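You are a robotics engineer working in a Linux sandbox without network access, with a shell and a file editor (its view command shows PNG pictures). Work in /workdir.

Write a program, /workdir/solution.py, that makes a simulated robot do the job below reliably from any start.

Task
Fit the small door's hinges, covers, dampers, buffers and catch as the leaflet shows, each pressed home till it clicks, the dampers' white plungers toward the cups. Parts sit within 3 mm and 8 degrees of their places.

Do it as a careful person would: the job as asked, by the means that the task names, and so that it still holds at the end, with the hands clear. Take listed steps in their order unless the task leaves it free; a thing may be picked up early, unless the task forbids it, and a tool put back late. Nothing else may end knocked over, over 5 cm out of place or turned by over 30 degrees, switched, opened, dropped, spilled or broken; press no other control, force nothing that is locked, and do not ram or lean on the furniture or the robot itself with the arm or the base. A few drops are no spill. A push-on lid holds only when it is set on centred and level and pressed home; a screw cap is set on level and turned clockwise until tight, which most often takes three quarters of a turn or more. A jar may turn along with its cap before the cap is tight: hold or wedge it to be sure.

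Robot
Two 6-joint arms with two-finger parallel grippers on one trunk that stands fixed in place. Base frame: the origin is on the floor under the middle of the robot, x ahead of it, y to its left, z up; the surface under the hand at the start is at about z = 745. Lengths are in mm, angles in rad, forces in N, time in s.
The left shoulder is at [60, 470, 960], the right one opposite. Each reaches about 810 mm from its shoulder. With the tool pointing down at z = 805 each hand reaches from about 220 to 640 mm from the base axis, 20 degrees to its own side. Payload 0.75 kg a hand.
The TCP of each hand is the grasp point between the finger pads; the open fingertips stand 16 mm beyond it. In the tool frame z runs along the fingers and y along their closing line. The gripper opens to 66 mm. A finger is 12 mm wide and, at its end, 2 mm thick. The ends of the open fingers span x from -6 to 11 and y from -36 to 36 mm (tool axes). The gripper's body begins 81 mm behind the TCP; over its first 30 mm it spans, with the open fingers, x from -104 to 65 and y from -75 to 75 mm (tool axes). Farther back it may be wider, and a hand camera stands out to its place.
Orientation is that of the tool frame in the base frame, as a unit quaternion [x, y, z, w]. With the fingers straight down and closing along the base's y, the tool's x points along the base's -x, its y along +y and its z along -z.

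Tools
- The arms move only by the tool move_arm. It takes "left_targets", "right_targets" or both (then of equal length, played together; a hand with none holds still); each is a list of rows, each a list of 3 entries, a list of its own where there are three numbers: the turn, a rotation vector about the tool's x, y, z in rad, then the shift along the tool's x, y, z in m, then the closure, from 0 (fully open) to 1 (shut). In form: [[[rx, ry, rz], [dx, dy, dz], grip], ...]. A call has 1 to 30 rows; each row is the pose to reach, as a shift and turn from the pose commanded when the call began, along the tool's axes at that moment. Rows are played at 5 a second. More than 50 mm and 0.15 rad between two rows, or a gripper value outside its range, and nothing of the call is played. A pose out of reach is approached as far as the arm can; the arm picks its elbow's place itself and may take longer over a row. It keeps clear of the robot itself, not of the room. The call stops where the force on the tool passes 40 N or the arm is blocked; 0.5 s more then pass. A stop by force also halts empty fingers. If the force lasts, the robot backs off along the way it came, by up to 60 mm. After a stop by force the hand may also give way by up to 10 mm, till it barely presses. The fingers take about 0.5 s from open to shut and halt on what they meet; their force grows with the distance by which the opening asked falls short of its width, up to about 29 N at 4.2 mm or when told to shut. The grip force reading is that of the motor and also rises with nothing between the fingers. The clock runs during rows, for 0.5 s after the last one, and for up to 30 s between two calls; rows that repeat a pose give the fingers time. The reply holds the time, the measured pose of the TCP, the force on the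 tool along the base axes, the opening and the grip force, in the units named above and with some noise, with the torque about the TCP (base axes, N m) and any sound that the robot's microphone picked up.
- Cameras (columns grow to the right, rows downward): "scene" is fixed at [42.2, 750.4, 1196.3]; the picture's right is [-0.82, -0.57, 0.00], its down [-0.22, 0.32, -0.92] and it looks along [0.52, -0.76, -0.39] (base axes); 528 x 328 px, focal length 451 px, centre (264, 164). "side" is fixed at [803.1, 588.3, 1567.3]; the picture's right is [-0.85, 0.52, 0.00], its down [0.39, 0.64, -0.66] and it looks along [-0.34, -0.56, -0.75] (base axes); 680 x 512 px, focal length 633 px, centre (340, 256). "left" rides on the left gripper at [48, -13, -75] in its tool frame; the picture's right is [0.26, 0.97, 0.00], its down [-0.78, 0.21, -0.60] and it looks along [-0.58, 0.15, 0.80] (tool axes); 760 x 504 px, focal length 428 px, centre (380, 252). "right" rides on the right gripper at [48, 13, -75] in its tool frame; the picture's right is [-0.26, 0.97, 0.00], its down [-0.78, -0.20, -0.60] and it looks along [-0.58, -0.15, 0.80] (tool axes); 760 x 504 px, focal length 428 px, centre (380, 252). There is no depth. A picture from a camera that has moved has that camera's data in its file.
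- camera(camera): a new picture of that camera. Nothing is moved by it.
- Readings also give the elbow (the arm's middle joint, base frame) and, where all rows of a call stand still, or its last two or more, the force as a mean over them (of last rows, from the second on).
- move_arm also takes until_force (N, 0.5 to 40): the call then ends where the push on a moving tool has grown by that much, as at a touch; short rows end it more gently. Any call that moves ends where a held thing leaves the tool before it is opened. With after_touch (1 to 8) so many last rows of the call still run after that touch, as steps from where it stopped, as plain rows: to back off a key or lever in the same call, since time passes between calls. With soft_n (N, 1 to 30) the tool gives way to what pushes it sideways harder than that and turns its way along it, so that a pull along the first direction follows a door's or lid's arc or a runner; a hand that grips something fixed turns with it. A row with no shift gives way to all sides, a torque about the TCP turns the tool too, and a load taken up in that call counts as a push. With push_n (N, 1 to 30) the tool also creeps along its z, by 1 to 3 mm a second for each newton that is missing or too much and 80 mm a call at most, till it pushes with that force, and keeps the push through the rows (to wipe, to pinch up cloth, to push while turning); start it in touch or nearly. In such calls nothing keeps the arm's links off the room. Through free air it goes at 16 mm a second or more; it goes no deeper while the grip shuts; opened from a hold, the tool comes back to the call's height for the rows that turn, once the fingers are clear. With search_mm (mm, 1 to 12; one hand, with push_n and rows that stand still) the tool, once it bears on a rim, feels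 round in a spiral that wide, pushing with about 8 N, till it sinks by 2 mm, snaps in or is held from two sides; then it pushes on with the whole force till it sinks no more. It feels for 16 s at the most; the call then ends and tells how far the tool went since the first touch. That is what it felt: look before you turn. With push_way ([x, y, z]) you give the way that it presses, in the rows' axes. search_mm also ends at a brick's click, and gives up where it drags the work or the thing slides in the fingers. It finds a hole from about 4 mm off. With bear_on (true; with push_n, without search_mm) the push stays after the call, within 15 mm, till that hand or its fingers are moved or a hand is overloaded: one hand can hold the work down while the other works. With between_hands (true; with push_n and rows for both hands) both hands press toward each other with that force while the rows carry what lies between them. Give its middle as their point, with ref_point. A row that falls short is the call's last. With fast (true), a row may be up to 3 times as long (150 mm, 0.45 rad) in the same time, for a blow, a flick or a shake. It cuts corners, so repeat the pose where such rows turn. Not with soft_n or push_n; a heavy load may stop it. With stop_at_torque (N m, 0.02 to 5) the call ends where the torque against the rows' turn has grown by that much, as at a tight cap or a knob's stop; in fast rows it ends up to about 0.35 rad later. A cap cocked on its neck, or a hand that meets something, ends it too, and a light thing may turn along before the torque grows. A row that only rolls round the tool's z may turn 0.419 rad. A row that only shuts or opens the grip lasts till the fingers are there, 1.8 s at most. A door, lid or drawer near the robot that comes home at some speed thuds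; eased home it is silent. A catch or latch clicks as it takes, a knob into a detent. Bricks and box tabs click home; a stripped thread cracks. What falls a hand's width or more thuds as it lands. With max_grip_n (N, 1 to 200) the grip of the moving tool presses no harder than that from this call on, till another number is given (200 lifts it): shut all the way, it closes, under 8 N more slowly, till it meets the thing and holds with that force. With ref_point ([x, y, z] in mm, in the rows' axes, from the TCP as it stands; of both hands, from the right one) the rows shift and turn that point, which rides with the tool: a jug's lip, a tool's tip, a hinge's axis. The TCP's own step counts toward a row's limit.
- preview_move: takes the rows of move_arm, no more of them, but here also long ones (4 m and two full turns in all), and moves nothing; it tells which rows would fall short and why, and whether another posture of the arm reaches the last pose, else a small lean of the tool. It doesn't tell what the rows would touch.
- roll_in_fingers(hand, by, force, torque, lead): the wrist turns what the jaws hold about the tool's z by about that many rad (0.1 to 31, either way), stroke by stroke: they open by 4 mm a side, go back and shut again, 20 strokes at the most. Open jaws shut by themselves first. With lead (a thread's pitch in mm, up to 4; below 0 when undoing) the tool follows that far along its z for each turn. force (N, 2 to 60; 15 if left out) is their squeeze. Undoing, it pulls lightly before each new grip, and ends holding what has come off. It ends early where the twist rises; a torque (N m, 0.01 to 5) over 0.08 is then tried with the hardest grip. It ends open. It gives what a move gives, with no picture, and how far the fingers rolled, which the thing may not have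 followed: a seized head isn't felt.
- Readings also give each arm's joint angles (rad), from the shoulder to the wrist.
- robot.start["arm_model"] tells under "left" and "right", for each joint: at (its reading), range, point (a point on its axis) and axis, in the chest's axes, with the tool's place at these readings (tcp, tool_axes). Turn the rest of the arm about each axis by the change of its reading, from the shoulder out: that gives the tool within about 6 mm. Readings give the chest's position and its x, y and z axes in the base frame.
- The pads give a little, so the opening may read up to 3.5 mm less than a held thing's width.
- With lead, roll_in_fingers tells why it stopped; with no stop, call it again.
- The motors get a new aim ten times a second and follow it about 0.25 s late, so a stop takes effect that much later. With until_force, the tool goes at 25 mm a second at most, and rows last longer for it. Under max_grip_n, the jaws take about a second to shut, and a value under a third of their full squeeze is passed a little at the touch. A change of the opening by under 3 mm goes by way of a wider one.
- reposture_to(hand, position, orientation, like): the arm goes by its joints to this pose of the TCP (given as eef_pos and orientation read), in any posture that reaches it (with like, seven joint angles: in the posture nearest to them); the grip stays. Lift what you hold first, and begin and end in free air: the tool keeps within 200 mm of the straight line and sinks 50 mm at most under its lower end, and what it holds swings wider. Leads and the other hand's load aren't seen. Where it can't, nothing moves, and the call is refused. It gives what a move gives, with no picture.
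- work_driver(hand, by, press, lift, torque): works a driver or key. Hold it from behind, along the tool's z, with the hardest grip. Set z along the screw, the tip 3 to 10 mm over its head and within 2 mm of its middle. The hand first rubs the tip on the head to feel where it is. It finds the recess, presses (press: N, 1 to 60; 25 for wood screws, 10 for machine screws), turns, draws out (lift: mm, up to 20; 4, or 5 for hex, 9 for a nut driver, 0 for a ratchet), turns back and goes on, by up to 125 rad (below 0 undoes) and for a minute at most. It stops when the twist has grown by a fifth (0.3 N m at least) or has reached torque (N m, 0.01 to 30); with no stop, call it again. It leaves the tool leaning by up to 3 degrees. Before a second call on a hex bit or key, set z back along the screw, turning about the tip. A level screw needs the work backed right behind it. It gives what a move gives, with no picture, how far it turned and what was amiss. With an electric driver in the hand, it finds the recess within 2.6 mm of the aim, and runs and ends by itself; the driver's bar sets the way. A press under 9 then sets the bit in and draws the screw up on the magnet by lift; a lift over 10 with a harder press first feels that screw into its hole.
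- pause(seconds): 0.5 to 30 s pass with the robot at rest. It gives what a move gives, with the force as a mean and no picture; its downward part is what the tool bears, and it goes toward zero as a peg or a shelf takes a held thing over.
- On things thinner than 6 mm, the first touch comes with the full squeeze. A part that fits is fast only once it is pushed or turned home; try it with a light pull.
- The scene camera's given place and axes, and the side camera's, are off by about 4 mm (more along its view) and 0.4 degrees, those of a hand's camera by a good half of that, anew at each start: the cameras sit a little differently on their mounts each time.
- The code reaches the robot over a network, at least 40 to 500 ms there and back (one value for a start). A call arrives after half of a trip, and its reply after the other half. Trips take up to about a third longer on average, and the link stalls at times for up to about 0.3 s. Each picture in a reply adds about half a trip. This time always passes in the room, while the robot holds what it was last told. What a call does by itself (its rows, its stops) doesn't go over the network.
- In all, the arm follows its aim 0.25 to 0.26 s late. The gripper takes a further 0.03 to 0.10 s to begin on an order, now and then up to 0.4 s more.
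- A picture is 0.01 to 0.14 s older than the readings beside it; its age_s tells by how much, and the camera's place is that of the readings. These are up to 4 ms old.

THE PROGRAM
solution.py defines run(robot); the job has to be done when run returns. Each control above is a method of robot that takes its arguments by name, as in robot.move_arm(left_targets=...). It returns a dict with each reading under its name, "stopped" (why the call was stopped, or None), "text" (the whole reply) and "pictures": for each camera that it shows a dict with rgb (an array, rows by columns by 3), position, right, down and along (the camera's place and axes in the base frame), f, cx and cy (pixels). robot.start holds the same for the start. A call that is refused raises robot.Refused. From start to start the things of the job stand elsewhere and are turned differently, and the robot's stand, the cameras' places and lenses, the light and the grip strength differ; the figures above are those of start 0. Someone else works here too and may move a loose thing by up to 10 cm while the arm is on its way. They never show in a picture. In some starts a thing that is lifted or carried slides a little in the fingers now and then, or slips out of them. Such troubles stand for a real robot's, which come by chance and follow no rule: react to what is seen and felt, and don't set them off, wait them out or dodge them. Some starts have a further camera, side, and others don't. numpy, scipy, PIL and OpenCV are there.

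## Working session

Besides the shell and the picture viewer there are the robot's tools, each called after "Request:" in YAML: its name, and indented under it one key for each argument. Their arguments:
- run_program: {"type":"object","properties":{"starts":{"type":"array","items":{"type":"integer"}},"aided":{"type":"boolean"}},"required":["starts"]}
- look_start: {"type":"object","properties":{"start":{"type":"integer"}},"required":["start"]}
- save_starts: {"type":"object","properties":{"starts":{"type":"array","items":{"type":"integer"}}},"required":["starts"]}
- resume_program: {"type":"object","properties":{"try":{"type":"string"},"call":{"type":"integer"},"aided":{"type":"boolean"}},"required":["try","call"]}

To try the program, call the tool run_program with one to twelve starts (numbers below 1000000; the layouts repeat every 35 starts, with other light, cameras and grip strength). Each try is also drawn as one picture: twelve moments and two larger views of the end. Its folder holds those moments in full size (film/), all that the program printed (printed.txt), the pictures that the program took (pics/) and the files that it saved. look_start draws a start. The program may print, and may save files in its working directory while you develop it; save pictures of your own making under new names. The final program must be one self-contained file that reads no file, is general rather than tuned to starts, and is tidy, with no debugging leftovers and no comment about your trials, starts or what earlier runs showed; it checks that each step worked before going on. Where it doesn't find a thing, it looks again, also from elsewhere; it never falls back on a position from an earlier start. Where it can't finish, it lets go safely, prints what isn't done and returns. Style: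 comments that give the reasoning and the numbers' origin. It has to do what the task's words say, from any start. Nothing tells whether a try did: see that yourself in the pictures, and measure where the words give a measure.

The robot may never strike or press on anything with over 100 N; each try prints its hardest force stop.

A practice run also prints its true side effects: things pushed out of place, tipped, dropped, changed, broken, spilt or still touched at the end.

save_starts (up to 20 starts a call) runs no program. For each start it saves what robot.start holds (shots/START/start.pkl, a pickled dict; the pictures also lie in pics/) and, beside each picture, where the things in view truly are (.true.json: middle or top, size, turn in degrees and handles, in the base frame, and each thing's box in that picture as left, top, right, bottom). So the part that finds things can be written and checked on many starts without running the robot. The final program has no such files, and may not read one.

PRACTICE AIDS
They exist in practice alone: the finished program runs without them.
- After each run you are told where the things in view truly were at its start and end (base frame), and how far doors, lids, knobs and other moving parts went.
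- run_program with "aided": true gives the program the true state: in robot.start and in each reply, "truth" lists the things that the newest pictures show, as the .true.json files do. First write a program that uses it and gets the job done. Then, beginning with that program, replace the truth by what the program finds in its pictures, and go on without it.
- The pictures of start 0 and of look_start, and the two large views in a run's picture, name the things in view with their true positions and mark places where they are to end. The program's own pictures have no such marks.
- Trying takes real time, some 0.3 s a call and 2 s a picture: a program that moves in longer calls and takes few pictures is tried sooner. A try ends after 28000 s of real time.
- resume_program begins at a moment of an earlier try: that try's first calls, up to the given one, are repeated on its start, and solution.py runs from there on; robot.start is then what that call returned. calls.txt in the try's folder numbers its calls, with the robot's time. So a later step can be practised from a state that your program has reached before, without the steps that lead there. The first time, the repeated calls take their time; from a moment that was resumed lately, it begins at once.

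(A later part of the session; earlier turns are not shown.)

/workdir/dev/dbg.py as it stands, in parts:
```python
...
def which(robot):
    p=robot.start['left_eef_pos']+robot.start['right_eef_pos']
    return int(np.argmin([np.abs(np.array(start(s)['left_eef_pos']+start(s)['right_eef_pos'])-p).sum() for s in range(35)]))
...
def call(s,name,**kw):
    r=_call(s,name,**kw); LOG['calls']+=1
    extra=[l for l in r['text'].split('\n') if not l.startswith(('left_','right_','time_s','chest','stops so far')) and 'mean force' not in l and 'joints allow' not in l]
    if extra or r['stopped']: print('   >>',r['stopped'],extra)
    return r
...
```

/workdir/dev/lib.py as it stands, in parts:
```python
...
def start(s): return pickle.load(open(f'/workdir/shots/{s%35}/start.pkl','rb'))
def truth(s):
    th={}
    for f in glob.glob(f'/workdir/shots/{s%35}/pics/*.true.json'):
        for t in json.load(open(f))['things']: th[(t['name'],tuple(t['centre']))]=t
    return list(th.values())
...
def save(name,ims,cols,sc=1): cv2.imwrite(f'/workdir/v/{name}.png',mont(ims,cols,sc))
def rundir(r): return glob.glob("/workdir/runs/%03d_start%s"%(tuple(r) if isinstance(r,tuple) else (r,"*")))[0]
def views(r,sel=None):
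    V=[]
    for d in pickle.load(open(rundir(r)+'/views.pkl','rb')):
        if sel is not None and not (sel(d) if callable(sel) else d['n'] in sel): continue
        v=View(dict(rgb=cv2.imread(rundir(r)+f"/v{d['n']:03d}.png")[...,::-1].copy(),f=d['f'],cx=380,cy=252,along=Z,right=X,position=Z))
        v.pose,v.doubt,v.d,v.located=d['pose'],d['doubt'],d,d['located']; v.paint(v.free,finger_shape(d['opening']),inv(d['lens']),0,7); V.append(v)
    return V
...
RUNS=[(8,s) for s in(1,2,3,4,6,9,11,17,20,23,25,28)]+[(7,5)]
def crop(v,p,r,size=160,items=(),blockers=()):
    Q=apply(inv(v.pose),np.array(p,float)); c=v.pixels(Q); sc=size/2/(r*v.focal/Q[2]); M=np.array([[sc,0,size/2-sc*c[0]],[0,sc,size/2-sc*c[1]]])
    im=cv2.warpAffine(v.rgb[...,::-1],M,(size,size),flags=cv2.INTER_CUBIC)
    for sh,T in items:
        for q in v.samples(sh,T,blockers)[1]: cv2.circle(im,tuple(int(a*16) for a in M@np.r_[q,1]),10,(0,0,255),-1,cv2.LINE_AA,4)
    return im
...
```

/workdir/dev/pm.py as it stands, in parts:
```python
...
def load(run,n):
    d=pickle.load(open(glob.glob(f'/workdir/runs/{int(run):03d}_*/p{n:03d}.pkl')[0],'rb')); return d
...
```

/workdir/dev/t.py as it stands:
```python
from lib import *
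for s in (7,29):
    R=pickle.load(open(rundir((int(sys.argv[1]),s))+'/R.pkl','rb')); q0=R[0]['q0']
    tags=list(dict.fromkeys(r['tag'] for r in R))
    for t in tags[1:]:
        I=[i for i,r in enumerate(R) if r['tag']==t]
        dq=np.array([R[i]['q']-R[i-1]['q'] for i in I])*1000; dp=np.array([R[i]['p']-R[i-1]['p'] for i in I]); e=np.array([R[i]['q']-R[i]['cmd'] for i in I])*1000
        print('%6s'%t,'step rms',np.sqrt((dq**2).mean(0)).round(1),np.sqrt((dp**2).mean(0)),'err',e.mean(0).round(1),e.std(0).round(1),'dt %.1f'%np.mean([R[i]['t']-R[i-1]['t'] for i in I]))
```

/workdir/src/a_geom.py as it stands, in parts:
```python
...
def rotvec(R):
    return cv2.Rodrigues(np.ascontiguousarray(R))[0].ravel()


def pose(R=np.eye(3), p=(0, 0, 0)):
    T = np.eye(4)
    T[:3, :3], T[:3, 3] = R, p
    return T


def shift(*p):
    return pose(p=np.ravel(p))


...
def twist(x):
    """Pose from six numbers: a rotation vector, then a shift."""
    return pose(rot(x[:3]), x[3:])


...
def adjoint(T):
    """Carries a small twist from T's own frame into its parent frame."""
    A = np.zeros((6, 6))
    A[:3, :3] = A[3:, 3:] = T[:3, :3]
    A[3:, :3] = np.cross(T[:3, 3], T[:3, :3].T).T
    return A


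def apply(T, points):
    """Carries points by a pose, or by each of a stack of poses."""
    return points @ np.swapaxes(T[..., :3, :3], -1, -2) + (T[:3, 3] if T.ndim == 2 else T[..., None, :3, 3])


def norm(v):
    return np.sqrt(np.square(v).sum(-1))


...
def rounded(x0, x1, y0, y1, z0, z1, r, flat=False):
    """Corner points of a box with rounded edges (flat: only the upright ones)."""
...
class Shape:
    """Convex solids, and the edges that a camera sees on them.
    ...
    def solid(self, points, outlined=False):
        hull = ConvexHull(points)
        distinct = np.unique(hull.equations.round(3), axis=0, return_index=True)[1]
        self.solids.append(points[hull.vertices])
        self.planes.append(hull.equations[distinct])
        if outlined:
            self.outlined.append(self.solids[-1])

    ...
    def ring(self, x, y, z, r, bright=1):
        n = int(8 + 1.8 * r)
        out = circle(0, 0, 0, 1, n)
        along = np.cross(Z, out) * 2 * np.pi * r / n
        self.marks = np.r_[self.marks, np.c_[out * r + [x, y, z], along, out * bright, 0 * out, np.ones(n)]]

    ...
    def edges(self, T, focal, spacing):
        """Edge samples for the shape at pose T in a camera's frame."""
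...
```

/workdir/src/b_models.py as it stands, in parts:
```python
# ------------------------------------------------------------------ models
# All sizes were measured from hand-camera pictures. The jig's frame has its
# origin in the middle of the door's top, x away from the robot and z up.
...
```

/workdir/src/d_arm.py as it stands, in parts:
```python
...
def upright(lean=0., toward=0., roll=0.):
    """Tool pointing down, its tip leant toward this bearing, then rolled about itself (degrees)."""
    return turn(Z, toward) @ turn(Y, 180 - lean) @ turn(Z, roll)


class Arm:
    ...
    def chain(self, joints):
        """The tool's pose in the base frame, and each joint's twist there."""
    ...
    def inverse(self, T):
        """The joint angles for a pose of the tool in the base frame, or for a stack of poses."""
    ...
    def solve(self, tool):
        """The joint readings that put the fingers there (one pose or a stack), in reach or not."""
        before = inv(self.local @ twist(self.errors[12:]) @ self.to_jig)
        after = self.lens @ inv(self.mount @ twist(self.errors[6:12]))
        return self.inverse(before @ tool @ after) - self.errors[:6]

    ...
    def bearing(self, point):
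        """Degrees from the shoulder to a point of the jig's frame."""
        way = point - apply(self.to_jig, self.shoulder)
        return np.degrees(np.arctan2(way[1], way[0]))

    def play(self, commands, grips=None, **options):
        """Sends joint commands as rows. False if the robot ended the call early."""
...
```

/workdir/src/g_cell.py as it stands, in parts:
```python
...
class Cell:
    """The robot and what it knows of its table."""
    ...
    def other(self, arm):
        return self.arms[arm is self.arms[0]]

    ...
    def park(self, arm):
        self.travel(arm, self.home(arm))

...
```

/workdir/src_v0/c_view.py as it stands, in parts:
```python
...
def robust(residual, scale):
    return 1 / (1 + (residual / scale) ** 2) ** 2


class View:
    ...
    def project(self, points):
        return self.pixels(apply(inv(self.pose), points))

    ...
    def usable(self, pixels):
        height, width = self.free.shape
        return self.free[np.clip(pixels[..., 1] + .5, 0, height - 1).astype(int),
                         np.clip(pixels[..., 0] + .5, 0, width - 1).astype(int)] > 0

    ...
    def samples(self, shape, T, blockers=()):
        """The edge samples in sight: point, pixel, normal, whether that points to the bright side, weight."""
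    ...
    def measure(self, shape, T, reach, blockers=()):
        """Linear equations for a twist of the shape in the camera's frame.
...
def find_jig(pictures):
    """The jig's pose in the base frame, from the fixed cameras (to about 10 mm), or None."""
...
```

```bash
cd /workdir/dev && python t.py 14; sort ../runs/014_start7/log.txt | uniq -c | sort -rn | head -5 | cut -c1-300
```

```text
 pause step rms [0.4 0.6 0.9 0.9 2.2 0.9] [0.51 0.17 0.12] err [-0.   6.9 11.  -3.2  1.8  0.8] [0.5 0.5 0.6 0.5 1.7 0.3] dt 2.7
 small step rms [0.4 1.  1.8 1.4 3.1 1.5] [0.35 0.22 0.22] err [ 0.5 12.7  6.   0.3  2.7  0.6] [0.5 3.7 1.9 2.2 2.3 1.2] dt 1.1
  zero step rms [0.3 0.7 1.3 0.7 1.1 0.5] [0.06 0.14 0.14] err [ 0.6 12.7  6.4  0.   2.4  0.8] [0.5 3.5 2.1 2.2 2.4 1.2] dt 1.1
   rep step rms [0.4 0.8 1.9 0.9 3.8 0.9] [0.35 0.35 0.22] err [ 0.1 15.2  5.1  0.8  1.9 -0.6] [0.7 2.5 2.5 1.  2.8 1.7] dt 0.9
  tiny step rms [0.2 0.5 0.8 0.5 1.4 0.3] [0.09 0.09 0.07] err [-0.3 18.2  4.7 -0.4  1.3 -0.7] [0.3 0.5 0.9 1.  1.2 0.6] dt 1.1
   x.2 step rms [0.1 0.5 0.8 0.3 0.8 0.7] [0.06 0.07 0.12] err [ 0.3 19.   5.8 -0.5  1.7 -2.8] [0.1 0.9 1.1 0.6 1.3 0.2] dt 1.1
    x1 step rms [0.3 0.7 1.9 0.5 2.1 0.4] [0.17 0.09 0.3 ] err [ 0.1 20.5  3.7  0.   3.7 -3.1] [0.4 0.5 2.2 0.3 2.1 0.6] dt 1.1
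  roll step rms [0.1 0.2 0.4 0.  0.3 0.1] [0.05 0.05 0.05] err [ 0.4 21.7  1.9  0.1  4.3 -2.8] [0.1 0.4 0.6 0.  0.5 0.2] dt 1.1
  x1uf step rms [0.3 0.8 2.  0.9 1.5 0.9] [0.2  0.2  0.29] err [ 1.2 21.2  7.6 -1.9  1.  -0.9] [0.9 1.  3.9 1.5 2.1 2.2] dt 1.1
 pause step rms [0.5 1.5 3.3 1.  2.  1.4] [0.41 0.73 0.25] err [ 2.4 13.4  2.7 -1.1  6.5 -1.9] [0.2 1.5 2.7 1.  1.1 1. ] dt 2.6
 small step rms [0.3 1.1 4.1 1.1 5.  1.3] [0.33 0.31 1.25] err [ 1.1 16.9  4.2 -0.4  1.1 -0.8] [0.9 3.6 5.2 1.3 5.3 1.4] dt 1.0
  zero step rms [0.2 1.1 1.9 0.6 1.9 0.5] [0.1  0.08 0.21] err [ 1.1 17.1  4.3 -0.2  0.9 -1. ] [0.9 2.9 5.1 1.  4.7 1.4] dt 1.0
   rep step rms [0.3 0.6 1.8 0.9 2.7 0.4] [0.29 0.26 0.44] err [ 0.4 20.3  9.  -1.3 -2.   0.1] [0.5 2.  2.5 1.  2.7 0.7] dt 0.8
  tiny step rms [0.2 0.3 0.7 0.5 0.5 0.8] [0.05 0.03 0.06] err [-0.9 19.1 13.5  1.1 -7.2 -3. ] [0.3 0.5 1.5 0.5 1.  0.9] dt 1.0
   x.2 step rms [0.1 0.4 1.  0.1 0.6 0.4] [0.07 0.08 0.12] err [-1.1 18.7 14.4  1.3 -7.7 -3.5] [0.1 0.5 1.4 0.1 0.9 0.4] dt 1.0
    x1 step rms [0.3 0.8 1.8 0.5 1.3 0.8] [0.11 0.19 0.41] err [-0.4 18.1 19.9  0.6 -9.5 -0.8] [0.4 0.7 1.4 0.6 1.6 0.6] dt 1.0
  roll step rms [0.2 0.6 1.3 0.1 1.  0.2] [0.12 0.08 0.12] err [-0.2 19.6 12.7  0.6 -5.7 -0.7] [0.2 1.  3.4 0.4 1.7 0.3] dt 1.0
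  x1uf step rms [0.1 0.8 2.1 0.2 1.3 0.2] [0.17 0.12 0.24] err [-0.3 19.2 14.9  0.3 -6.5 -0.8] [0.1 0.9 2.3 0.  1.4 0.3] dt 1.0
      1   look 1  right 405 0.94 res [ 0. -0.  0.] [0. 0. 0.]
      1   look 0  left 381 0.92 res [ 0. -0. -0.] [0.01 0.01 0.01]
```

```bash
cd /workdir
cd dev && cat > exp3.py <<'E'
from dbg import *
from scipy.spatial.transform import Rotation
def run(robot):
    sys.stdout=open('log.txt','w',1)
    c=Cell(robot,find_jig(robot.start['pictures'])); R=[]; rng=np.random.default_rng(which(robot))
    a=c.arms[0]; c.park(c.other(a))
    p=np.array([-90,110,130.]); q=a.solve(pose(upright(10,a.bearing(p),0),p)); T=a.chain(q)[0]
    def rep(q):
        T=a.chain(q)[0]; c.call('reposture_to',hand=a.name,position=T[:3,3].tolist(),orientation=Rotation.from_matrix(T[:3,:3]).as_quat().tolist(),like=c.reply['left_joint angles']); a.command=T
    rep(q)
    def rec(tag,cmd):
        r=c.reply; R.append(dict(tag=tag,cmd=cmd,q=a.joints,ja=np.array(r['left_joint angles']),p=np.array(r['left_eef_pos']),F=np.array(r['left_force']),mF=r.get('left_mean force'),M=np.array(r['left_wrist_torque']),t=r['time_s'],J=a.chain(a.joints)[1],q0=q))
    rec('start',q)
    for i in range(2): c.call('pause',seconds=10); rec('pause',q)
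    for amp,n in ((4,1),(4,4),(4,20),(1,1),(1,5),(16,1),(16,20)):
        for i in range(18):
            g=q+np.eye(6)[0]*(-1)**i*amp/2000; a.play(list(np.linspace(a.inverse(a.command),g,n+1)[1:])); rec(f'w{amp}/{n}',g)
    pickle.dump(R,open('R.pkl','wb'))
E
```

```text
(no output)
```

Request:
run_program:
  starts: [7,29]

```text
start 7: the program ran to its end; ended at 302 s after 130 calls; force stops 0; side effects: none; picture: runs/015_start7/film.png
truly, at the start (base frame, mm): press-in hinge middle [363.0, -96.0, 759.0], turned 2.0 degrees; press-in hinge middle [378.0, -253.0, 767.0], turned -39.0 degrees; cup cover middle [570.0, 225.0, 768.0], turned -90.0 degrees; cup cover middle [570.0, -265.0, 768.0], turned -90.0 degrees; hinge damper middle [384.0, 35.0, 767.0], turned 84.0 degrees; hinge damper middle [440.0, -431.0, 755.0], turned 141.0 degrees; door buffer middle [514.0, 359.0, 754.0], turned 150.0 degrees; door buffer middle [527.0, -444.0, 754.0], turned 65.0 degrees; magnet catch middle [562.0, -359.0, 766.0], turned 14.0 degrees; door jig board middle [520.0, -20.0, 763.0], turned -90.0 degrees; small cabinet door middle [553.0, -20.0, 766.0], turned -90.0 degrees
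truly, at the end (base frame, mm): press-in hinge middle [363.0, -96.0, 759.0], turned 2.0 degrees; press-in hinge middle [378.0, -253.0, 767.0], turned -39.0 degrees; cup cover middle [570.0, 225.0, 768.0], turned -90.0 degrees; cup cover middle [570.0, -265.0, 768.0], turned -90.0 degrees; hinge damper middle [384.0, 35.0, 767.0], turned 84.0 degrees; hinge damper middle [440.0, -431.0, 755.0], turned 141.0 degrees; door buffer middle [514.0, 359.0, 754.0], turned 150.0 degrees; door buffer middle [527.0, -444.0, 754.0], turned 65.0 degrees; magnet catch middle [562.0, -359.0, 766.0], turned 14.0 degrees; door jig board middle [520.0, -20.0, 763.0], turned -90.0 degrees; small cabinet door middle [553.0, -20.0, 766.0], turned -90.0 degrees; door leaflet middle [794.0, 18.0, 878.0], turned -87.0 degrees

start 29: the program ran to its end; ended at 288 s after 130 calls; force stops 0; side effects: none; picture: runs/015_start29/film.png
truly, at the start (base frame, mm): press-in hinge middle [539.0, 340.0, 759.0], turned 80.0 degrees; press-in hinge middle [387.0, -217.0, 762.0], turned 129.0 degrees; cup cover middle [570.0, 175.0, 768.0], turned -90.0 degrees; cup cover middle [570.0, -315.0, 768.0], turned -90.0 degrees; hinge damper middle [425.0, 290.0, 767.0], turned 42.0 degrees; hinge damper middle [367.0, -460.0, 755.0], turned -14.0 degrees; door buffer middle [586.0, 243.0, 766.0], turned 59.0 degrees; door buffer middle [651.0, -294.0, 766.0], turned -33.0 degrees; magnet catch middle [629.0, -416.0, 766.0], turned 8.0 degrees; door jig board middle [520.0, -70.0, 763.0], turned -90.0 degrees; small cabinet door middle [553.0, -70.0, 766.0], turned -90.0 degrees
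truly, at the end (base frame, mm): press-in hinge middle [539.0, 340.0, 759.0], turned 80.0 degrees; press-in hinge middle [387.0, -217.0, 762.0], turned 129.0 degrees; cup cover middle [570.0, 175.0, 768.0], turned -90.0 degrees; cup cover middle [570.0, -315.0, 768.0], turned -90.0 degrees; hinge damper middle [425.0, 290.0, 767.0], turned 42.0 degrees; hinge damper middle [367.0, -460.0, 755.0], turned -14.0 degrees; door buffer middle [586.0, 243.0, 766.0], turned 59.0 degrees; door buffer middle [651.0, -294.0, 766.0], turned -33.0 degrees; magnet catch middle [629.0, -416.0, 766.0], turned 8.0 degrees; door jig board middle [520.0, -70.0, 763.0], turned -90.0 degrees; small cabinet door middle [553.0, -70.0, 766.0], turned -90.0 degrees; door leaflet middle [796.0, -137.0, 878.0], turned -89.0 degrees
```

```bash
cd /workdir/dev && python t.py 15
```

```text
 pause step rms [0.8 3.  3.4 1.7 3.1 0.7] [1.37 0.57 0.65] err [-1.3 10.   7.6 -0.5  1.5 -4.2] [0.5 1.4 0.9 0.1 0.5 0.5] dt 10.6
  w4/1 step rms [0.4 0.6 1.2 0.8 1.2 0.9] [0.16 0.15 0.15] err [-0.  11.7 10.5  0.5 -2.2 -0.8] [2.1 0.7 1.7 0.9 1.7 0.5] dt 0.9
  w4/4 step rms [0.3 0.6 1.4 0.5 1.4 0.4] [0.22 0.17 0.36] err [-0.4 13.8 13.6  1.1 -4.  -1.7] [2.  0.9 1.4 0.7 1.  0.6] dt 1.5
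 w4/20 step rms [0.4 0.6 1.7 0.4 1.8 0.5] [0.22 0.2  0.35] err [-0.1 13.5 21.2  0.4 -6.7 -1.4] [1.9 0.9 2.4 0.4 2.1 0.5] dt 4.7
  w1/1 step rms [0.2 0.9 1.7 0.6 1.9 0.3] [0.09 0.11 0.12] err [-0.8 12.3 24.3  0.8 -7.8 -2.3] [0.7 0.7 2.6 0.6 1.9 0.6] dt 0.9
  w1/5 step rms [0.1 0.3 0.8 0.  0.6 0.1] [0.06 0.08 0.14] err [-0.3 12.4 22.7  0.3 -7.3 -1.6] [0.5 0.4 1.4 0.  1.1 0.1] dt 1.7
 w16/1 step rms [10.4  0.9  2.5  1.8  3.6  3.8] [3.99 4.17 0.41] err [ -0.6  11.3  27.    0.9 -10.4  -1.9] [3.4 0.6 2.1 1.5 2.4 3. ] dt 0.9
w16/20 step rms [10.4  0.9  2.8  3.1  5.9  4.4] [4.13 4.13 0.67] err [ 0.3  8.6 29.4 -0.1 -9.9 -0.2] [3.2 1.7 2.4 2.  3.7 2.8] dt 4.7
 pause step rms [0.7 3.3 4.4 1.7 6.5 4.7] [1.13 1.89 0.71] err [ 1.8 14.1  4.4  0.   4.6 -1.7] [0.4 1.2 0.5 0.1 0.7 0.4] dt 10.6
  w4/1 step rms [0.2 0.8 1.4 0.6 1.3 1. ] [0.08 0.11 0.09] err [ 0.4 16.5  2.8  1.2  4.8 -1.6] [1.9 0.8 1.4 0.8 1.1 0.8] dt 0.8
  w4/4 step rms [0.2 0.6 1.  0.4 1.1 0.3] [0.11 0.13 0.22] err [ 0.1 20.3 -1.3  0.8  6.9 -1. ] [2.1 1.3 1.2 0.5 1.3 0.6] dt 1.4
 w4/20 step rms [0.2 0.8 1.6 0.6 1.2 0.7] [0.08 0.15 0.24] err [ 0.1 23.6  0.4  0.4  4.7 -0.1] [2.  1.5 1.7 0.8 1.3 1. ] dt 4.6
  w1/1 step rms [0.2 0.3 0.8 0.5 0.6 0.3] [0.07 0.05 0.06] err [ 0.2 24.4  1.5  0.1  3.8  1.4] [0.5 0.5 1.1 1.  0.8 0.5] dt 0.8
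  w1/5 step rms [0.3 0.8 1.6 0.4 1.6 0.5] [0.09 0.14 0.11] err [-0.6 25.8 -0.7  1.2  5.6  0.2] [0.6 0.7 1.4 0.4 1.2 0.6] dt 1.6
 w16/1 step rms [10.   1.   3.1  1.4  2.7  1.6] [4.24 4.13 0.77] err [-0.9 25.3  5.3  1.3 -1.2  0.4] [3.  0.9 3.1 1.1 2.5 0.9] dt 0.8
w16/20 step rms [10.3  1.6  5.6  2.6  5.8  2.2] [4.45 3.89 1.43] err [ 0.2 25.3  1.4 -0.6  0.5  1.3] [3.2 1.2 4.6 2.1 5.  1.5] dt 4.6
```

```bash
cd /workdir/dev && cat > t.py <<'E'
from lib import *
R=pickle.load(open(rundir((13,7))+'/R.pkl','rb')); q0=R[0]['q0']; print(q0)
for r in [r for r in R if r['tag']=='j1'][::2]+[r for r in R if r['tag']=='j2'][::4]: print(((r['cmd']-q0)*1000)[1:3].round(),((r['q']-q0)*1000)[1:3].round(),r['F'],r['M'])
E
python t.py; grep -n "press\|down to\|snap\|pop" ../runs/009_start7/log.txt | cut -c1-210 | head -40
```

```text
[-0.79  0.85  0.93  0.06  1.19  0.03]
[0. 0.] [19.  1.] [-0.4  0.5 -0.1] [0.06 0.08 0.01]
[10.  0.] [20.  2.] [-0.2 -1.7  0.7] [0.08 0.03 0.01]
[20.  0.] [25. 10.] [-2.   3.1  0.8] [-0.05 -0.05 -0.03]
[30.  0.] [37.  9.] [-4.   3.4 -0.8] [-0.03  0.01  0.01]
[40.  0.] [41.  8.] [-0.6 -0.5  0.7] [0.01 0.05 0.04]
[50.  0.] [54.  4.] [-1.   0.9  0.8] [0.08 0.04 0.05]
[60.  0.] [66.  7.] [-2.   2.1  0.5] [ 0.02  0.01 -0.01]
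[50.  0.] [67.  3.] [-3.8  3.3 -1.1] [-0.04 -0.06 -0.02]
[40.  0.] [66.  4.] [-2.2  1.4 -1.8] [-0.07 -0.04  0.  ]
[30.  0.] [67.  3.] [ 2.3 -2.4  0.1] [ 0.02  0.06 -0.02]
[20.  0.] [67.  4.] [ 1.5 -0.3 -2.4] [-0.05 -0.07  0.  ]
[10.  0.] [64.  0.] [ 3.3 -4.  -0.7] [0.06 0.06 0.07]
[0. 0.] [48.  8.] [ 3.3 -3.9 -1. ] [ 0.    0.09 -0.01]
[-10.   0.] [45.  6.] [ 0.8 -0.1 -1.3] [-0.07 -0.03  0.02]
[-20.   0.] [36.  0.] [ 2.  -1.9  0.1] [-0.02  0.02  0.02]
[-30.   0.] [27.  1.] [ 1.7 -2.6 -0.6] [-0.08  0.03 -0.02]
[-40.   0.] [17. -3.] [ 3.  -2.8 -0.4] [0.07 0.04 0.01]
[-50.   0.] [1. 3.] [ 3.2 -2.9 -1.6] [-0.06 -0.02  0.01]
[-60.   0.] [-11.  10.] [ 1.7 -3.1 -0.6] [-0.08 -0.1  -0.01]
[-50.   0.] [-12.  13.] [ 4.5 -3.1 -0.2] [-0.05 -0.01 -0.03]
[-40.   0.] [-12.  15.] [ 0.2  0.1 -0.4] [ 0.01 -0.03  0.01]
[-30.   0.] [-12.  14.] [-2.9  1.5 -0.8] [0.03 0.01 0.  ]
[-20.   0.] [-12.  14.] [-3.   2.8 -0.1] [-0.06 -0.06 -0.04]
[-10.   0.] [-9. 12.] [-1.5  1.5  0.3] [ 0.05  0.06 -0.03]
[0. 0.] [8. 9.] [-3.2  4.1 -0.2] [-0.03 -0.02  0.02]
[0. 0.] [9. 8.] [-4.   3.9 -0.2] [-0.04  0.    0.04]
[ 0. 12.] [11.  9.] [ 1.5 -2.2  1.5] [0.08 0.04 0.  ]
[ 0. 24.] [11. 26.] [ 1.  -0.8  1.7] [-0.03  0.04 -0.05]
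[ 0. 36.] [15. 31.] [1.9 0.1 0.9] [0.05 0.04 0.  ]
[ 0. 24.] [16. 28.] [ 1.2 -1.7  0.1] [0.04 0.05 0.  ]
[ 0. 12.] [17. 19.] [-3.4  2.9 -1.1] [-0.05 -0.04 -0.02]
[0. 0.] [18. 11.] [-2.5  1.6 -0.7] [-0.02  0.   -0.01]
[  0. -12.] [19. -5.] [-2.9  2.9 -1.1] [-0.03 -0.02  0.02]
[  0. -24.] [ 19. -13.] [-2.4  3.6 -0.6] [-0.06 -0.03 -0.01]
[  0. -36.] [ 18. -27.] [-1.5  2.3 -0.6] [0. 0. 0.]
[  0. -24.] [ 18. -18.] [ 1.5 -1.9  0.6] [ 0.07 -0.01 -0.01]
[  0. -12.] [ 20. -13.] [ 1.7 -2.4  1.3] [ 0.07  0.09 -0.01]
[0. 0.] [19.  1.] [ 2.2 -0.7  1.3] [ 0.03  0.04 -0.01]
106:  down to 5.75 [ 0.2  -0.32  7.24] deg [-0.1 -0.2 -0. ] F [-3.7 -2.3 -1.1]
108:  down to 1 [ 0.38 -0.15  1.09] deg [-0.1  0.1 -0.1] F [0.6 0.8 5.9]
109:   >> None ["right joints allow a turn about the tool's z of: [5.411, -0.524]", 'heard: snap']
110:  down to -1 [ 0.27 -0.56  0.29] deg [-0.1  0.1 -0.1] F [-1.7 -0.3 -0.4]
115:   press held 3 F [0.75 0.11 6.01] tip [ 0.   0.1 -0.1] rot [0. 0. 0.] c-q [-0.14 27.89  6.63 -0.46 -0.52 -0.12] open 17.4
117:   press held 6 F [-1.1  -1.2   9.59] tip [-0.13  0.05 -0.27] rot [-0.11  0.23  0.02] c-q [ 0.18 33.57 19.62 -1.6  -8.33 -0.09] open 17.4
119:   press held 9 F [ 2.93  1.89 15.69] tip [-0.17  0.23 -1.83] rot [-0.11  0.12  0.01] c-q [-0.66 41.99 19.28 -1.02 -2.87 -0.69] open 17.4
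121:   press held 12 F [ 2.05  1.4  14.94] tip [-0.27  0.12 -2.03] rot [-0.11  0.12  0.01] c-q [-0.63 51.86 20.08 -1.48 -2.4  -0.54] open 17.4
123:   press held 16 F [ 3.63  4.52 15.47] tip [-2.15 -0.05 -6.85] rot [-0.23  0.58  0.01] c-q [-1.06 56.42 21.3  -5.69 -1.05  0.67] open 17.6
124:   >> None ["right joints allow a turn about the tool's z of: [5.411, -0.524]", 'heard: pop']
125:   press held 20 F [ 6.11  6.63 17.28] tip [ -6.14  -0.73 -17.15] rot [-0.56  1.38  0.14] c-q [ -2.98  53.25  17.64 -10.41   5.85   3.6 ] open 15.8
127:   press held 25 F [ 8.02  7.64 22.91] tip [ -6.24  -0.74 -17.25] rot [-0.56  1.38  0.14] c-q [ -3.09  69.39  20.42 -10.68   5.74   3.58] open 15.8
129:   press held 30 F [ 3.32  4.2  28.3 ] tip [ -6.24  -0.69 -17.35] rot [-0.55  1.38  0.25] c-q [ -3.15  85.13  23.99 -10.78   5.48   5.52] open 15.8
187:   >> None ["right joints allow a turn about the tool's z of: [0.873, -5.061]", 'heard: snap']
205:  down to 0.75 [0.78 0.64 3.2 ] deg [ 0.2 -0.1  0.2] F [ 4.4  1.4 10.1]
207:  down to 1 [0.85 0.98 3.36] deg [ 0.4 -0.3  0.2] F [-1.5 -1.2  5.4]
209:  down to -1 [1.25 1.52 3.2 ] deg [ 0.5 -0.4 -0.2] F [1.7 0.1 9.5]
214:   press held 3 F [ 2.06 -1.   15.48] tip [ 0.04  0.42 -0.28] rot [ 0.08 -0.08 -0.02] c-q [-0.45 28.56  4.65 -3.86  2.54  0.76] open 16.1
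216:   press held 6 F [ 4.77  0.31 20.05] tip [-0.    0.87 -0.59] rot [ 0.26 -0.1   0.13] c-q [-0.25 37.55 10.36 -7.71  3.9   5.49] open 16.1
218:   press held 9 F [ 2.   -0.08 19.49] tip [-0.31  0.77 -0.69] rot [ 0.26 -0.1   0.12] c-q [-0.38 48.24 10.72 -9.14  4.61  6.2 ] open 16.1
220:   press held 12 F [ 1.86 -0.31 22.85] tip [-0.73  0.8  -0.94] rot [ 0.34 -0.02  0.12] c-q [ -0.08  58.25  10.63 -12.54   4.98   8.01] open 16.1
222:   press held 16 F [ 3.79  0.73 28.52] tip [-0.83  0.8  -1.24] rot [ 0.34 -0.02  0.12] c-q [ -0.18  70.93  12.57 -14.38   4.99   8.45] open 16.1
224:   press held 20 F [ 1.89 -0.13 31.97] tip [-0.86  0.8  -1.45] rot [ 0.32 -0.   -0.04] c-q [ -0.24  84.01  14.1  -16.34   5.78   6.07] open 16.1
226:   press held 25 F [ 1.62 -1.54 35.16] tip [-0.59  1.01 -1.46] rot [ 0.3   0.01 -0.2 ] c-q [ -0.32  99.16  19.25 -18.63   4.85   3.33] open 16.1
228:   press held 30 F [-1.  -1.3  5.7] tip [-0.46  0.18 -3.48] rot [ 0.21  0.1  -0.36] c-q [  0.89 112.01  21.75 -20.52   6.63   2.5 ] open 16.5
305:  down to 3.9 [-0.57 -0.41  3.01] deg [ 0.  -0.1 -0.2] F [ 1.6  1.1 -0.6]
307:  down to 1 [0.43 0.24 2.01] deg [ 0.3 -0.3 -0.2] F [1.3 1.  2.3]
308:   >> None ["right joints allow a turn about the tool's z of: [5.411, -0.524]", 'heard: snap']
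309:  down to -1 [ 0.48 -0.1   0.82] deg [ 0.2 -0.2 -0.2] F [-1.2 -0.8  9.5]
314:   press held 3 F [ 0.64  0.88 13.88] tip [-0.06  0.09 -0.11] rot [-0.   -0.12  0.11] c-q [-0.81 27.77  4.26  1.76  2.9   0.48] open 23.3
316:   press held 6 F [ 3.41  3.29 17.04] tip [-0.11  0.12 -0.21] rot [ 0.11 -0.23  0.11] c-q [-0.89 39.35  6.51  1.88  8.09  0.4 ] open 23.3
318:   press held 9 F [ 3.34  3.21 19.22] tip [-0.11  0.12 -0.21] rot [ 0.11 -0.23  0.11] c-q [-0.89 48.34  9.35  2.1   8.41  0.39] open 23.3
319:   >> None ["right joints allow a turn about the tool's z of: [5.411, -0.524]", 'heard: pop']
320:   press held 12 F [-1.02  1.91 14.13] tip [-5.2  -0.59 -6.86] rot [-0.36  0.57 -0.02] c-q [-5.27 48.79  2.57 -1.62 10.35 -4.29] open 23.3
322:   press held 16 F [-2.54  0.8  18.18] tip [-6.04 -0.54 -8.05] rot [-0.47  0.68  0.09] c-q [-6.55 58.65  4.82 -1.19 10.57 -3.64] open 23.3
324:   press held 20 F [-3.68 -0.46 22.12] tip [-6.32 -0.38 -8.72] rot [-0.69  1.15  0.11] c-q [-6.   63.84 17.77 -3.73 -1.   -1.71] open 23.3
326:   press held 25 F [-1.04  1.68 25.17] tip [-7.16 -0.29 -9.71] rot [-0.7   1.26 -0.01] c-q [-6.69 77.86 19.25 -4.89  0.97 -3.72] open 23.5
328:   press held 30 F [-1.35  2.23 27.78] tip [ -7.89  -0.5  -11.9 ] rot [-0.7   1.37  0.09] c-q [-6.82 90.31 19.21 -6.01  6.06 -1.19] open 23.8
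402:  down to 4.95 [ 1.14 -1.67  9.3 ] deg [-0.7 -0.6 -0.1] F [4.  4.3 2.6]
404:  down to 1 [ 1.93 -2.23  9.29] deg [-1.  -0.7 -0.1] F [4.9 3.6 2.5]
```

```bash
cd /workdir/dev && cat > t.py <<'E'
from lib import *
ims=[]
for r in ((9,7),(9,29)):
    V=views(r,lambda d:'cover' in d['label'])
    for v in V:
        d=v.d; lab=d['label'].split()[0]
        if lab in('inspect','pick'):
            p=min([T[:3,3] for n,T in d['parts'] if n=='cover'],key=lambda p:norm(v.project(p)-[380,200]))
        else:
            h=[t for t in d['tools'].values() if t[2] is not None]; 
            p=min([apply(t[0],NIP) for t in d['tools'].values()],key=lambda p:p[2])
            p=min([T[:3,3] for n,T in d['parts'] if n=='cover'],key=lambda q:norm(q-p))
        im=crop(v,p,45,240); cv2.putText(im,f"{r[1]} {d['n']} {lab}",(2,14),0,.5,(0,0,255)); ims.append(im)
print(len(ims)); save('a',ims,6)
E
python t.py; cat partba.py
```

```text
27
from parts import *
from jigba import *
from scipy.spatial import cKDTree
pj,cams=pickle.load(open('/workdir/v/jig5.pkl','rb')); J=jig(pj); cams=dict(cams)
def getv(n,run=5):
    d=load(run,n); v=View(d['r']['pictures'][d['h']],openmask(d['h'])); v.n=n
    if n in cams: v.T=cams[n]
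    else: v.T=inv(locate(v,J,T_(p=[-603,70,-776])@v.read)[0])
    return v
def adj(T):
    R,p=T[:3,:3],T[:3,3]; A=np.zeros((6,6)); A[:3,:3]=A[3:,3:]=R; A[3:,:3]=np.cross(p,R.T).T; return A
def fit(build,p,names,objs,reaches,slack=1.):
    """objs: list of [T in jig, views]; each view gets a little slack"""
    K=len(names); p=dict(p); sl={}
    for it,reach in enumerate(reaches):
        S=build(p); Sp=[build({**p,k:p[k]+.01}) for k in names] if it>2 else []
        n=K+6*len(objs); H=np.diag([1/4.]*K+([30]*3+[.02]*3)*len(objs)); b=np.zeros(n); tot=[0,0]; keep=[]
        for oi,(T,vs) in enumerate(objs):
            for v in vs:
                Tc=v.T@T@twist(sl.get((oi,v.n),np.zeros(6))); Jc,d,w,w0,P=measure(v,S,Tc,reach,[(J,v.T)] if build!=cover else [])
                if len(d)<5: continue
                A=np.zeros((len(d),n)); Jo=Jc@adj(Tc); A[:,K+6*oi:K+6*oi+6]=Jo; N=Jc[:,3:]@Tc[:3,:3]
                for k,s in enumerate(Sp):
                    E=s.edges(Tc,v.f)[:,:3]; dd,i=cKDTree(E).query(P); A[:,k]=((E[i]-P)*N).sum(1)*100*(dd<.1)
                W=w*robust(d,max(.5*reach,1)); L=np.diag([3e4]*3+[8]*3)/slack; e=sl.get((oi,v.n),np.zeros(6))
                Hs=np.linalg.inv((Jo.T*W)@Jo+L); B=(Jo.T*W)@A; g=(Jo.T*W)@d-L@e
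                H+=(A.T*W)@A-B.T@Hs@B; b+=(A.T*W)@d-B.T@Hs@g; keep.append(((oi,v.n),e,Hs,B,g))
                tot[0]+=(w*np.exp(-.5*(d/.8)**2)).sum(); tot[1]+=w0.sum()
        x=np.linalg.solve(H,b)
        for key,e,Hs,B,g in keep: sl[key]=e+Hs@(g-B@x)
        for k,a in zip(names,x): p[k]+=a
        for oi,o in enumerate(objs): o[0]=o[0]@twist(x[K+6*oi:K+6*oi+6])
    print(build.__name__,round(tot[0]/tot[1],2),{k:round(float(p[k]),2) for k in names})
    for T,vs in objs: print('  ',T[:3,3],Ro.from_matrix(T[:3,:3]).as_euler('ZYX',degrees=True))
    S=build(p); ims=[]
    for oi,(T,vs) in enumerate(objs):
        for v in vs:
            Tc=v.T@T@twist(sl.get((oi,v.n),np.zeros(6))); u=v.pix(app(Tc,np.vstack(S.solids))); c=(u.min(0)+u.max(0))/2; r=(u.max(0)-u.min(0)).max()*.55
            sc=150/r; M=np.array([[sc,0,160-sc*c[0]],[0,sc,160-sc*c[1]]]); im=cv2.warpAffine(v.rgb[...,::-1],M,(320,320),flags=cv2.INTER_CUBIC)
            for q in v.samples(S,Tc)[1]: cv2.circle(im,tuple(int(a*16) for a in M@np.r_[q,1]),14,(0,0,255),-1,cv2.LINE_AA,4)
            ims.append(im)
    return p,ims
def place(c,yaw,tilt,mid):
    R=Rz(yaw)@Ry(tilt); return T_(R,np.array(c)-[603,-70,776]-R@mid)
if __name__=='__main__':
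    R=(10,8,8,8,6,6,5,4,4,3,3,2,2,2); ims=[]
    V=lambda *a:[getv(n) for n in a]
    p,i=fit(hinge,HP,list(HP),[[place([444,-304,770],-89,-21,[-29,0,8.3]),V(12,13,14,17,18,6)],[place([576,314,759],13,-21,[-29,0,8.3]),V(33,35,36,37,32)]],R); ims+=i
    p,i=fit(damper,DP,[k for k in DP if k not in('x0',)],[[place([431,267,767.3],207,0,[6,0,1.5]),V(38,39,42,43,44,45)],[place([777,-327,755.3],-65,0,[6,0,1.5]),V(7,23,4)]],R); ims+=i
    p,i=fit(plug,BP,list(BP),[[place([463,213,765.7],0,0,[0,0,1]),V(29,39,43,44,45)],[place([689,-393,765.7],0,0,[0,0,1]),V(7,23,21)]],R); ims+=i[2:6]
    T=T_(Rz(-88)@Ry(61)); T[:3,3]=np.array([539,-366,766.])-[603,-70,776]
    p,i=fit(plug,KP,list(KP),[[T,V(4,5,6,17,19,8)]],R); ims+=i[:4]
    p,i=fit(cover,CP,list(CP),[[T_(p=[17,-245,-8.7]),V(4,5,7,8,9,2)],[T_(p=[17,245,-8.7]),V(30,28,29,26,33)]],R); ims+=[i[3],i[6]]
    cv2.imwrite('/workdir/v/a.png',mont(ims,6))
```

View /workdir/v/a.png

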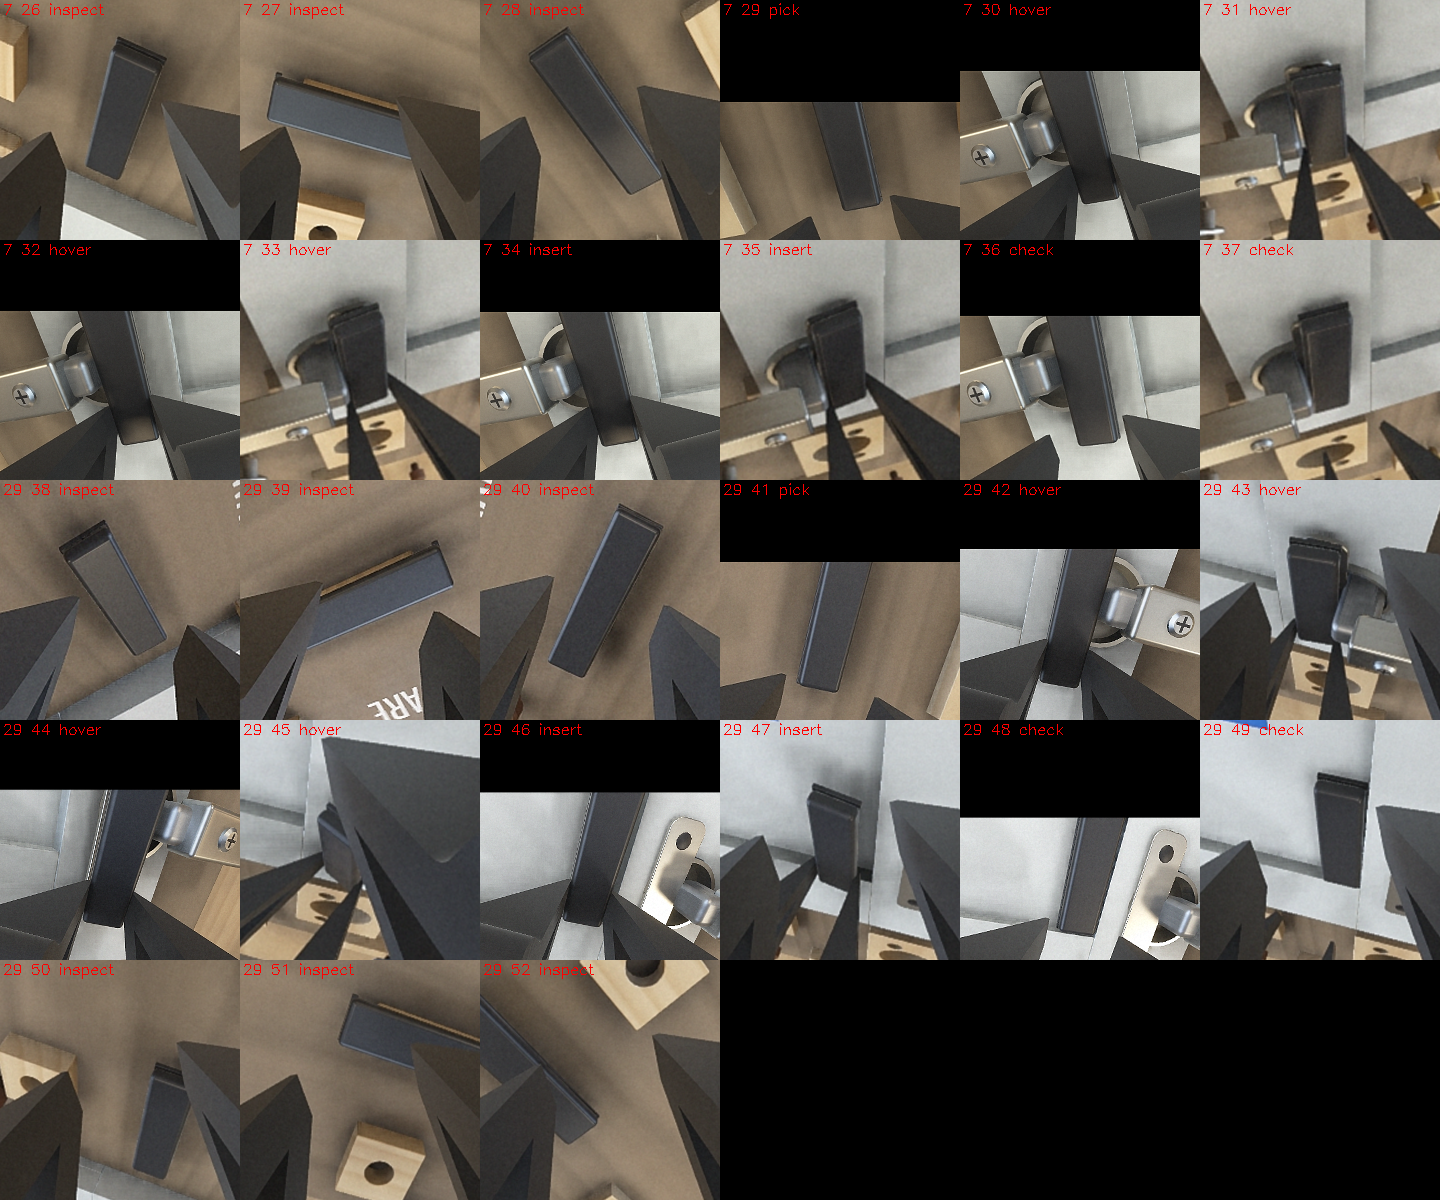

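```bash
cd /workdir/dev && cat > t.py <<'E'
from lib import *
ims=[]
for r,n,p in (((9,7),27,(16,-245-30,-7)),((9,7),27,(16,-245+30,-7)),((9,7),26,(16,-245+30,-7)),((9,29),39,(16,245+30,-7)),((9,29),39,(16,245-30,-7)),((9,29),38,(16,245-30,-7)),((9,29),38,(16,245+30,-7)),((9,7),26,(16,-245-30,-7))):
    v=views(r,[n])[0]; v.rgb=(255*(v.rgb/255.)**.6).astype('u1'); ims.append(crop(v,p,16,300))
save('a',ims,4)
E
python t.py
```

```text
(no output)
```

View /workdir/v/a.png

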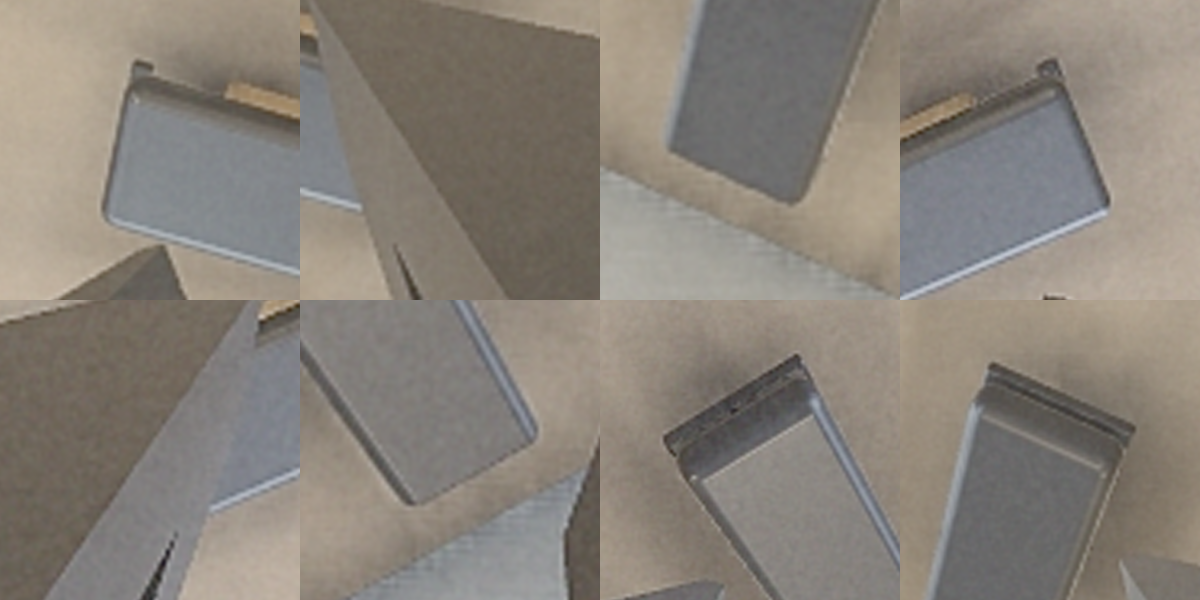

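```bash
cd /workdir/dev && cat > mfit.py <<'E'
from lib import *
from scipy.spatial import cKDTree
def mk(solids,rings=()):
    s=Shape()
    for p in solids: s.solid(p,outlined=True)
    for r in rings: s.ring(*r)
    return s
def mfit(build,p,objs,reaches=(5,4,4,3,3,3,2,2,2,2),fixed=(),level=False,tag='a'):
    names=[k for k in p if k not in fixed]; K=len(names); p=dict(p); sl={}
    for it,reach in enumerate(reaches):
        S=build(p); Sp=[build({**p,k:p[k]+.01}) for k in names] if it>0 else []
        n=K+6*len(objs); H=np.diag([1/2.]*K+([1e9 if level else 30]*2+[30]+[.02]*3)*len(objs)); b=np.zeros(n); tot=[0,0]; keep=[]
        for oi,(T,vs) in enumerate(objs):
            for vi,v in enumerate(vs):
                e=sl.get((oi,vi),np.zeros(6)); Tc=twist(e)@inv(v.pose)@T; bl=[(JIG,inv(v.pose))]
                Jc,d,w,w0=v.measure(S,Tc,reach,bl)
                if len(d)<5: continue
                P=apply(inv(Tc),v.samples(S,Tc,bl)[0]); A=np.zeros((len(d),n)); A[:,K+6*oi:K+6*oi+6]=Jc@adjoint(Tc); N=Jc[:,3:]@Tc[:3,:3]
                for k,s in enumerate(Sp):
                    E=s.edges(Tc,v.focal,4.)[:,:3]; dd,i=cKDTree(E).query(P); A[:,k]=((E[i]-P)*N).sum(1)*100*(dd<.1)
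                W=w*robust(d,max(.5*reach,1)); L=np.linalg.inv(v.doubt)
                Hs=np.linalg.inv((Jc.T*W)@Jc+L); B=(Jc.T*W)@A; g=(Jc.T*W)@d-L@e
                H+=(A.T*W)@A-B.T@Hs@B; b+=(A.T*W)@d-B.T@Hs@g; keep.append(((oi,vi),e,Hs,B,g))
                tot[0]+=(w*np.exp(-.5*d**2)).sum(); tot[1]+=w0
        x=np.linalg.solve(H,b)
        for key,e,Hs,B,g in keep: sl[key]=e+Hs@(g-B@x)
        for k,a in zip(names,x): p[k]+=a
        for oi,o in enumerate(objs): o[0]=o[0]@twist(x[K+6*oi:K+6*oi+6])
    sd=np.sqrt(np.linalg.inv(H).diagonal())
    print(round(tot[0]/tot[1],2),{k:(round(float(p[k]),2),round(float(s),2)) for k,s in zip(names,sd)})
    S=build(p); c=np.vstack(S.solids); ims=[]
    for T,vs in objs[:8]:
        ims+=[crop(v,apply(T,(c.min(0)+c.max(0))/2),norm(c.max(0)-c.min(0))*.55,240,[(S,inv(v.pose)@T)]) for v in vs]
    save(tag,ims,6); return p
E
cat > t.py <<'E'
from mfit import *
def cover(p): return mk([rounded(-p['w'],p['w'],-p['l'],p['l'],0,p['h'],p['r'])]+[box(-p['wl'],p['wl'],s*p['li'],s*p['lo'],-p['d'],.3) for s in(-1,1)])
objs=[[shift(16.4,-245,-8.5),views((9,7),[26,27,28,29])],[shift(16.4,245,-8.5),views((9,29),[38,39,40,41])]]
for r in RUNS[:7]:
  for y in (-245,245):
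    p=np.array([16.4,y,-8.5]); V=[v for v in views(r,lambda d:norm(d['pose'][:3,3]-p)<240 and d['located']) if v.usable(v.project(p+[[0,-30,0],[0,30,0]])).all()]
    if len(V)>=2: objs.append([shift(p),V[:4]])
mfit(cover,dict(w=8.5,l=34,h=4.5,r=1.5,wl=8.5,li=32,lo=34,d=2),objs,level=True)
for T,V in objs: print(T[:3,3],len(V),np.degrees(rotvec(T[:3,:3])))
print([t for t in truth(7) if t['name']=='cup cover'][0])
E
OMP_NUM_THREADS=1 python t.py
```

```text
0.87 {'w': (8.31, 0.02), 'l': (33.79, 0.05), 'h': (5.64, 0.17), 'r': (1.85, 0.12), 'wl': (8.37, 0.07), 'li': (31.85, 0.13), 'lo': (34.0, 0.06), 'd': (1.53, 0.16)}
[  16.92 -245.05   -9.74] 4 [-0.   -0.   -0.06]
[ 16.77 245.09  -9.68] 4 [ 0.   -0.   -0.02]
[ 16.92 244.98  -9.74] 2 [-0.   -0.   -0.07]
[ 17.07 244.98  -9.95] 2 [ 0.   -0.   -0.04]
[ 16.86 244.82  -9.97] 2 [ 0.   -0.    0.02]
{'name': 'cup cover', 'centre': [570.0, 225.0, 768.0], 'size': [68.0, 17.0, 7.0], 'yaw': -90.0, 'tilt': 0, 'foot_top_z': [764.0, 771.0], 'box': [361, 322, 419, 348]}
```

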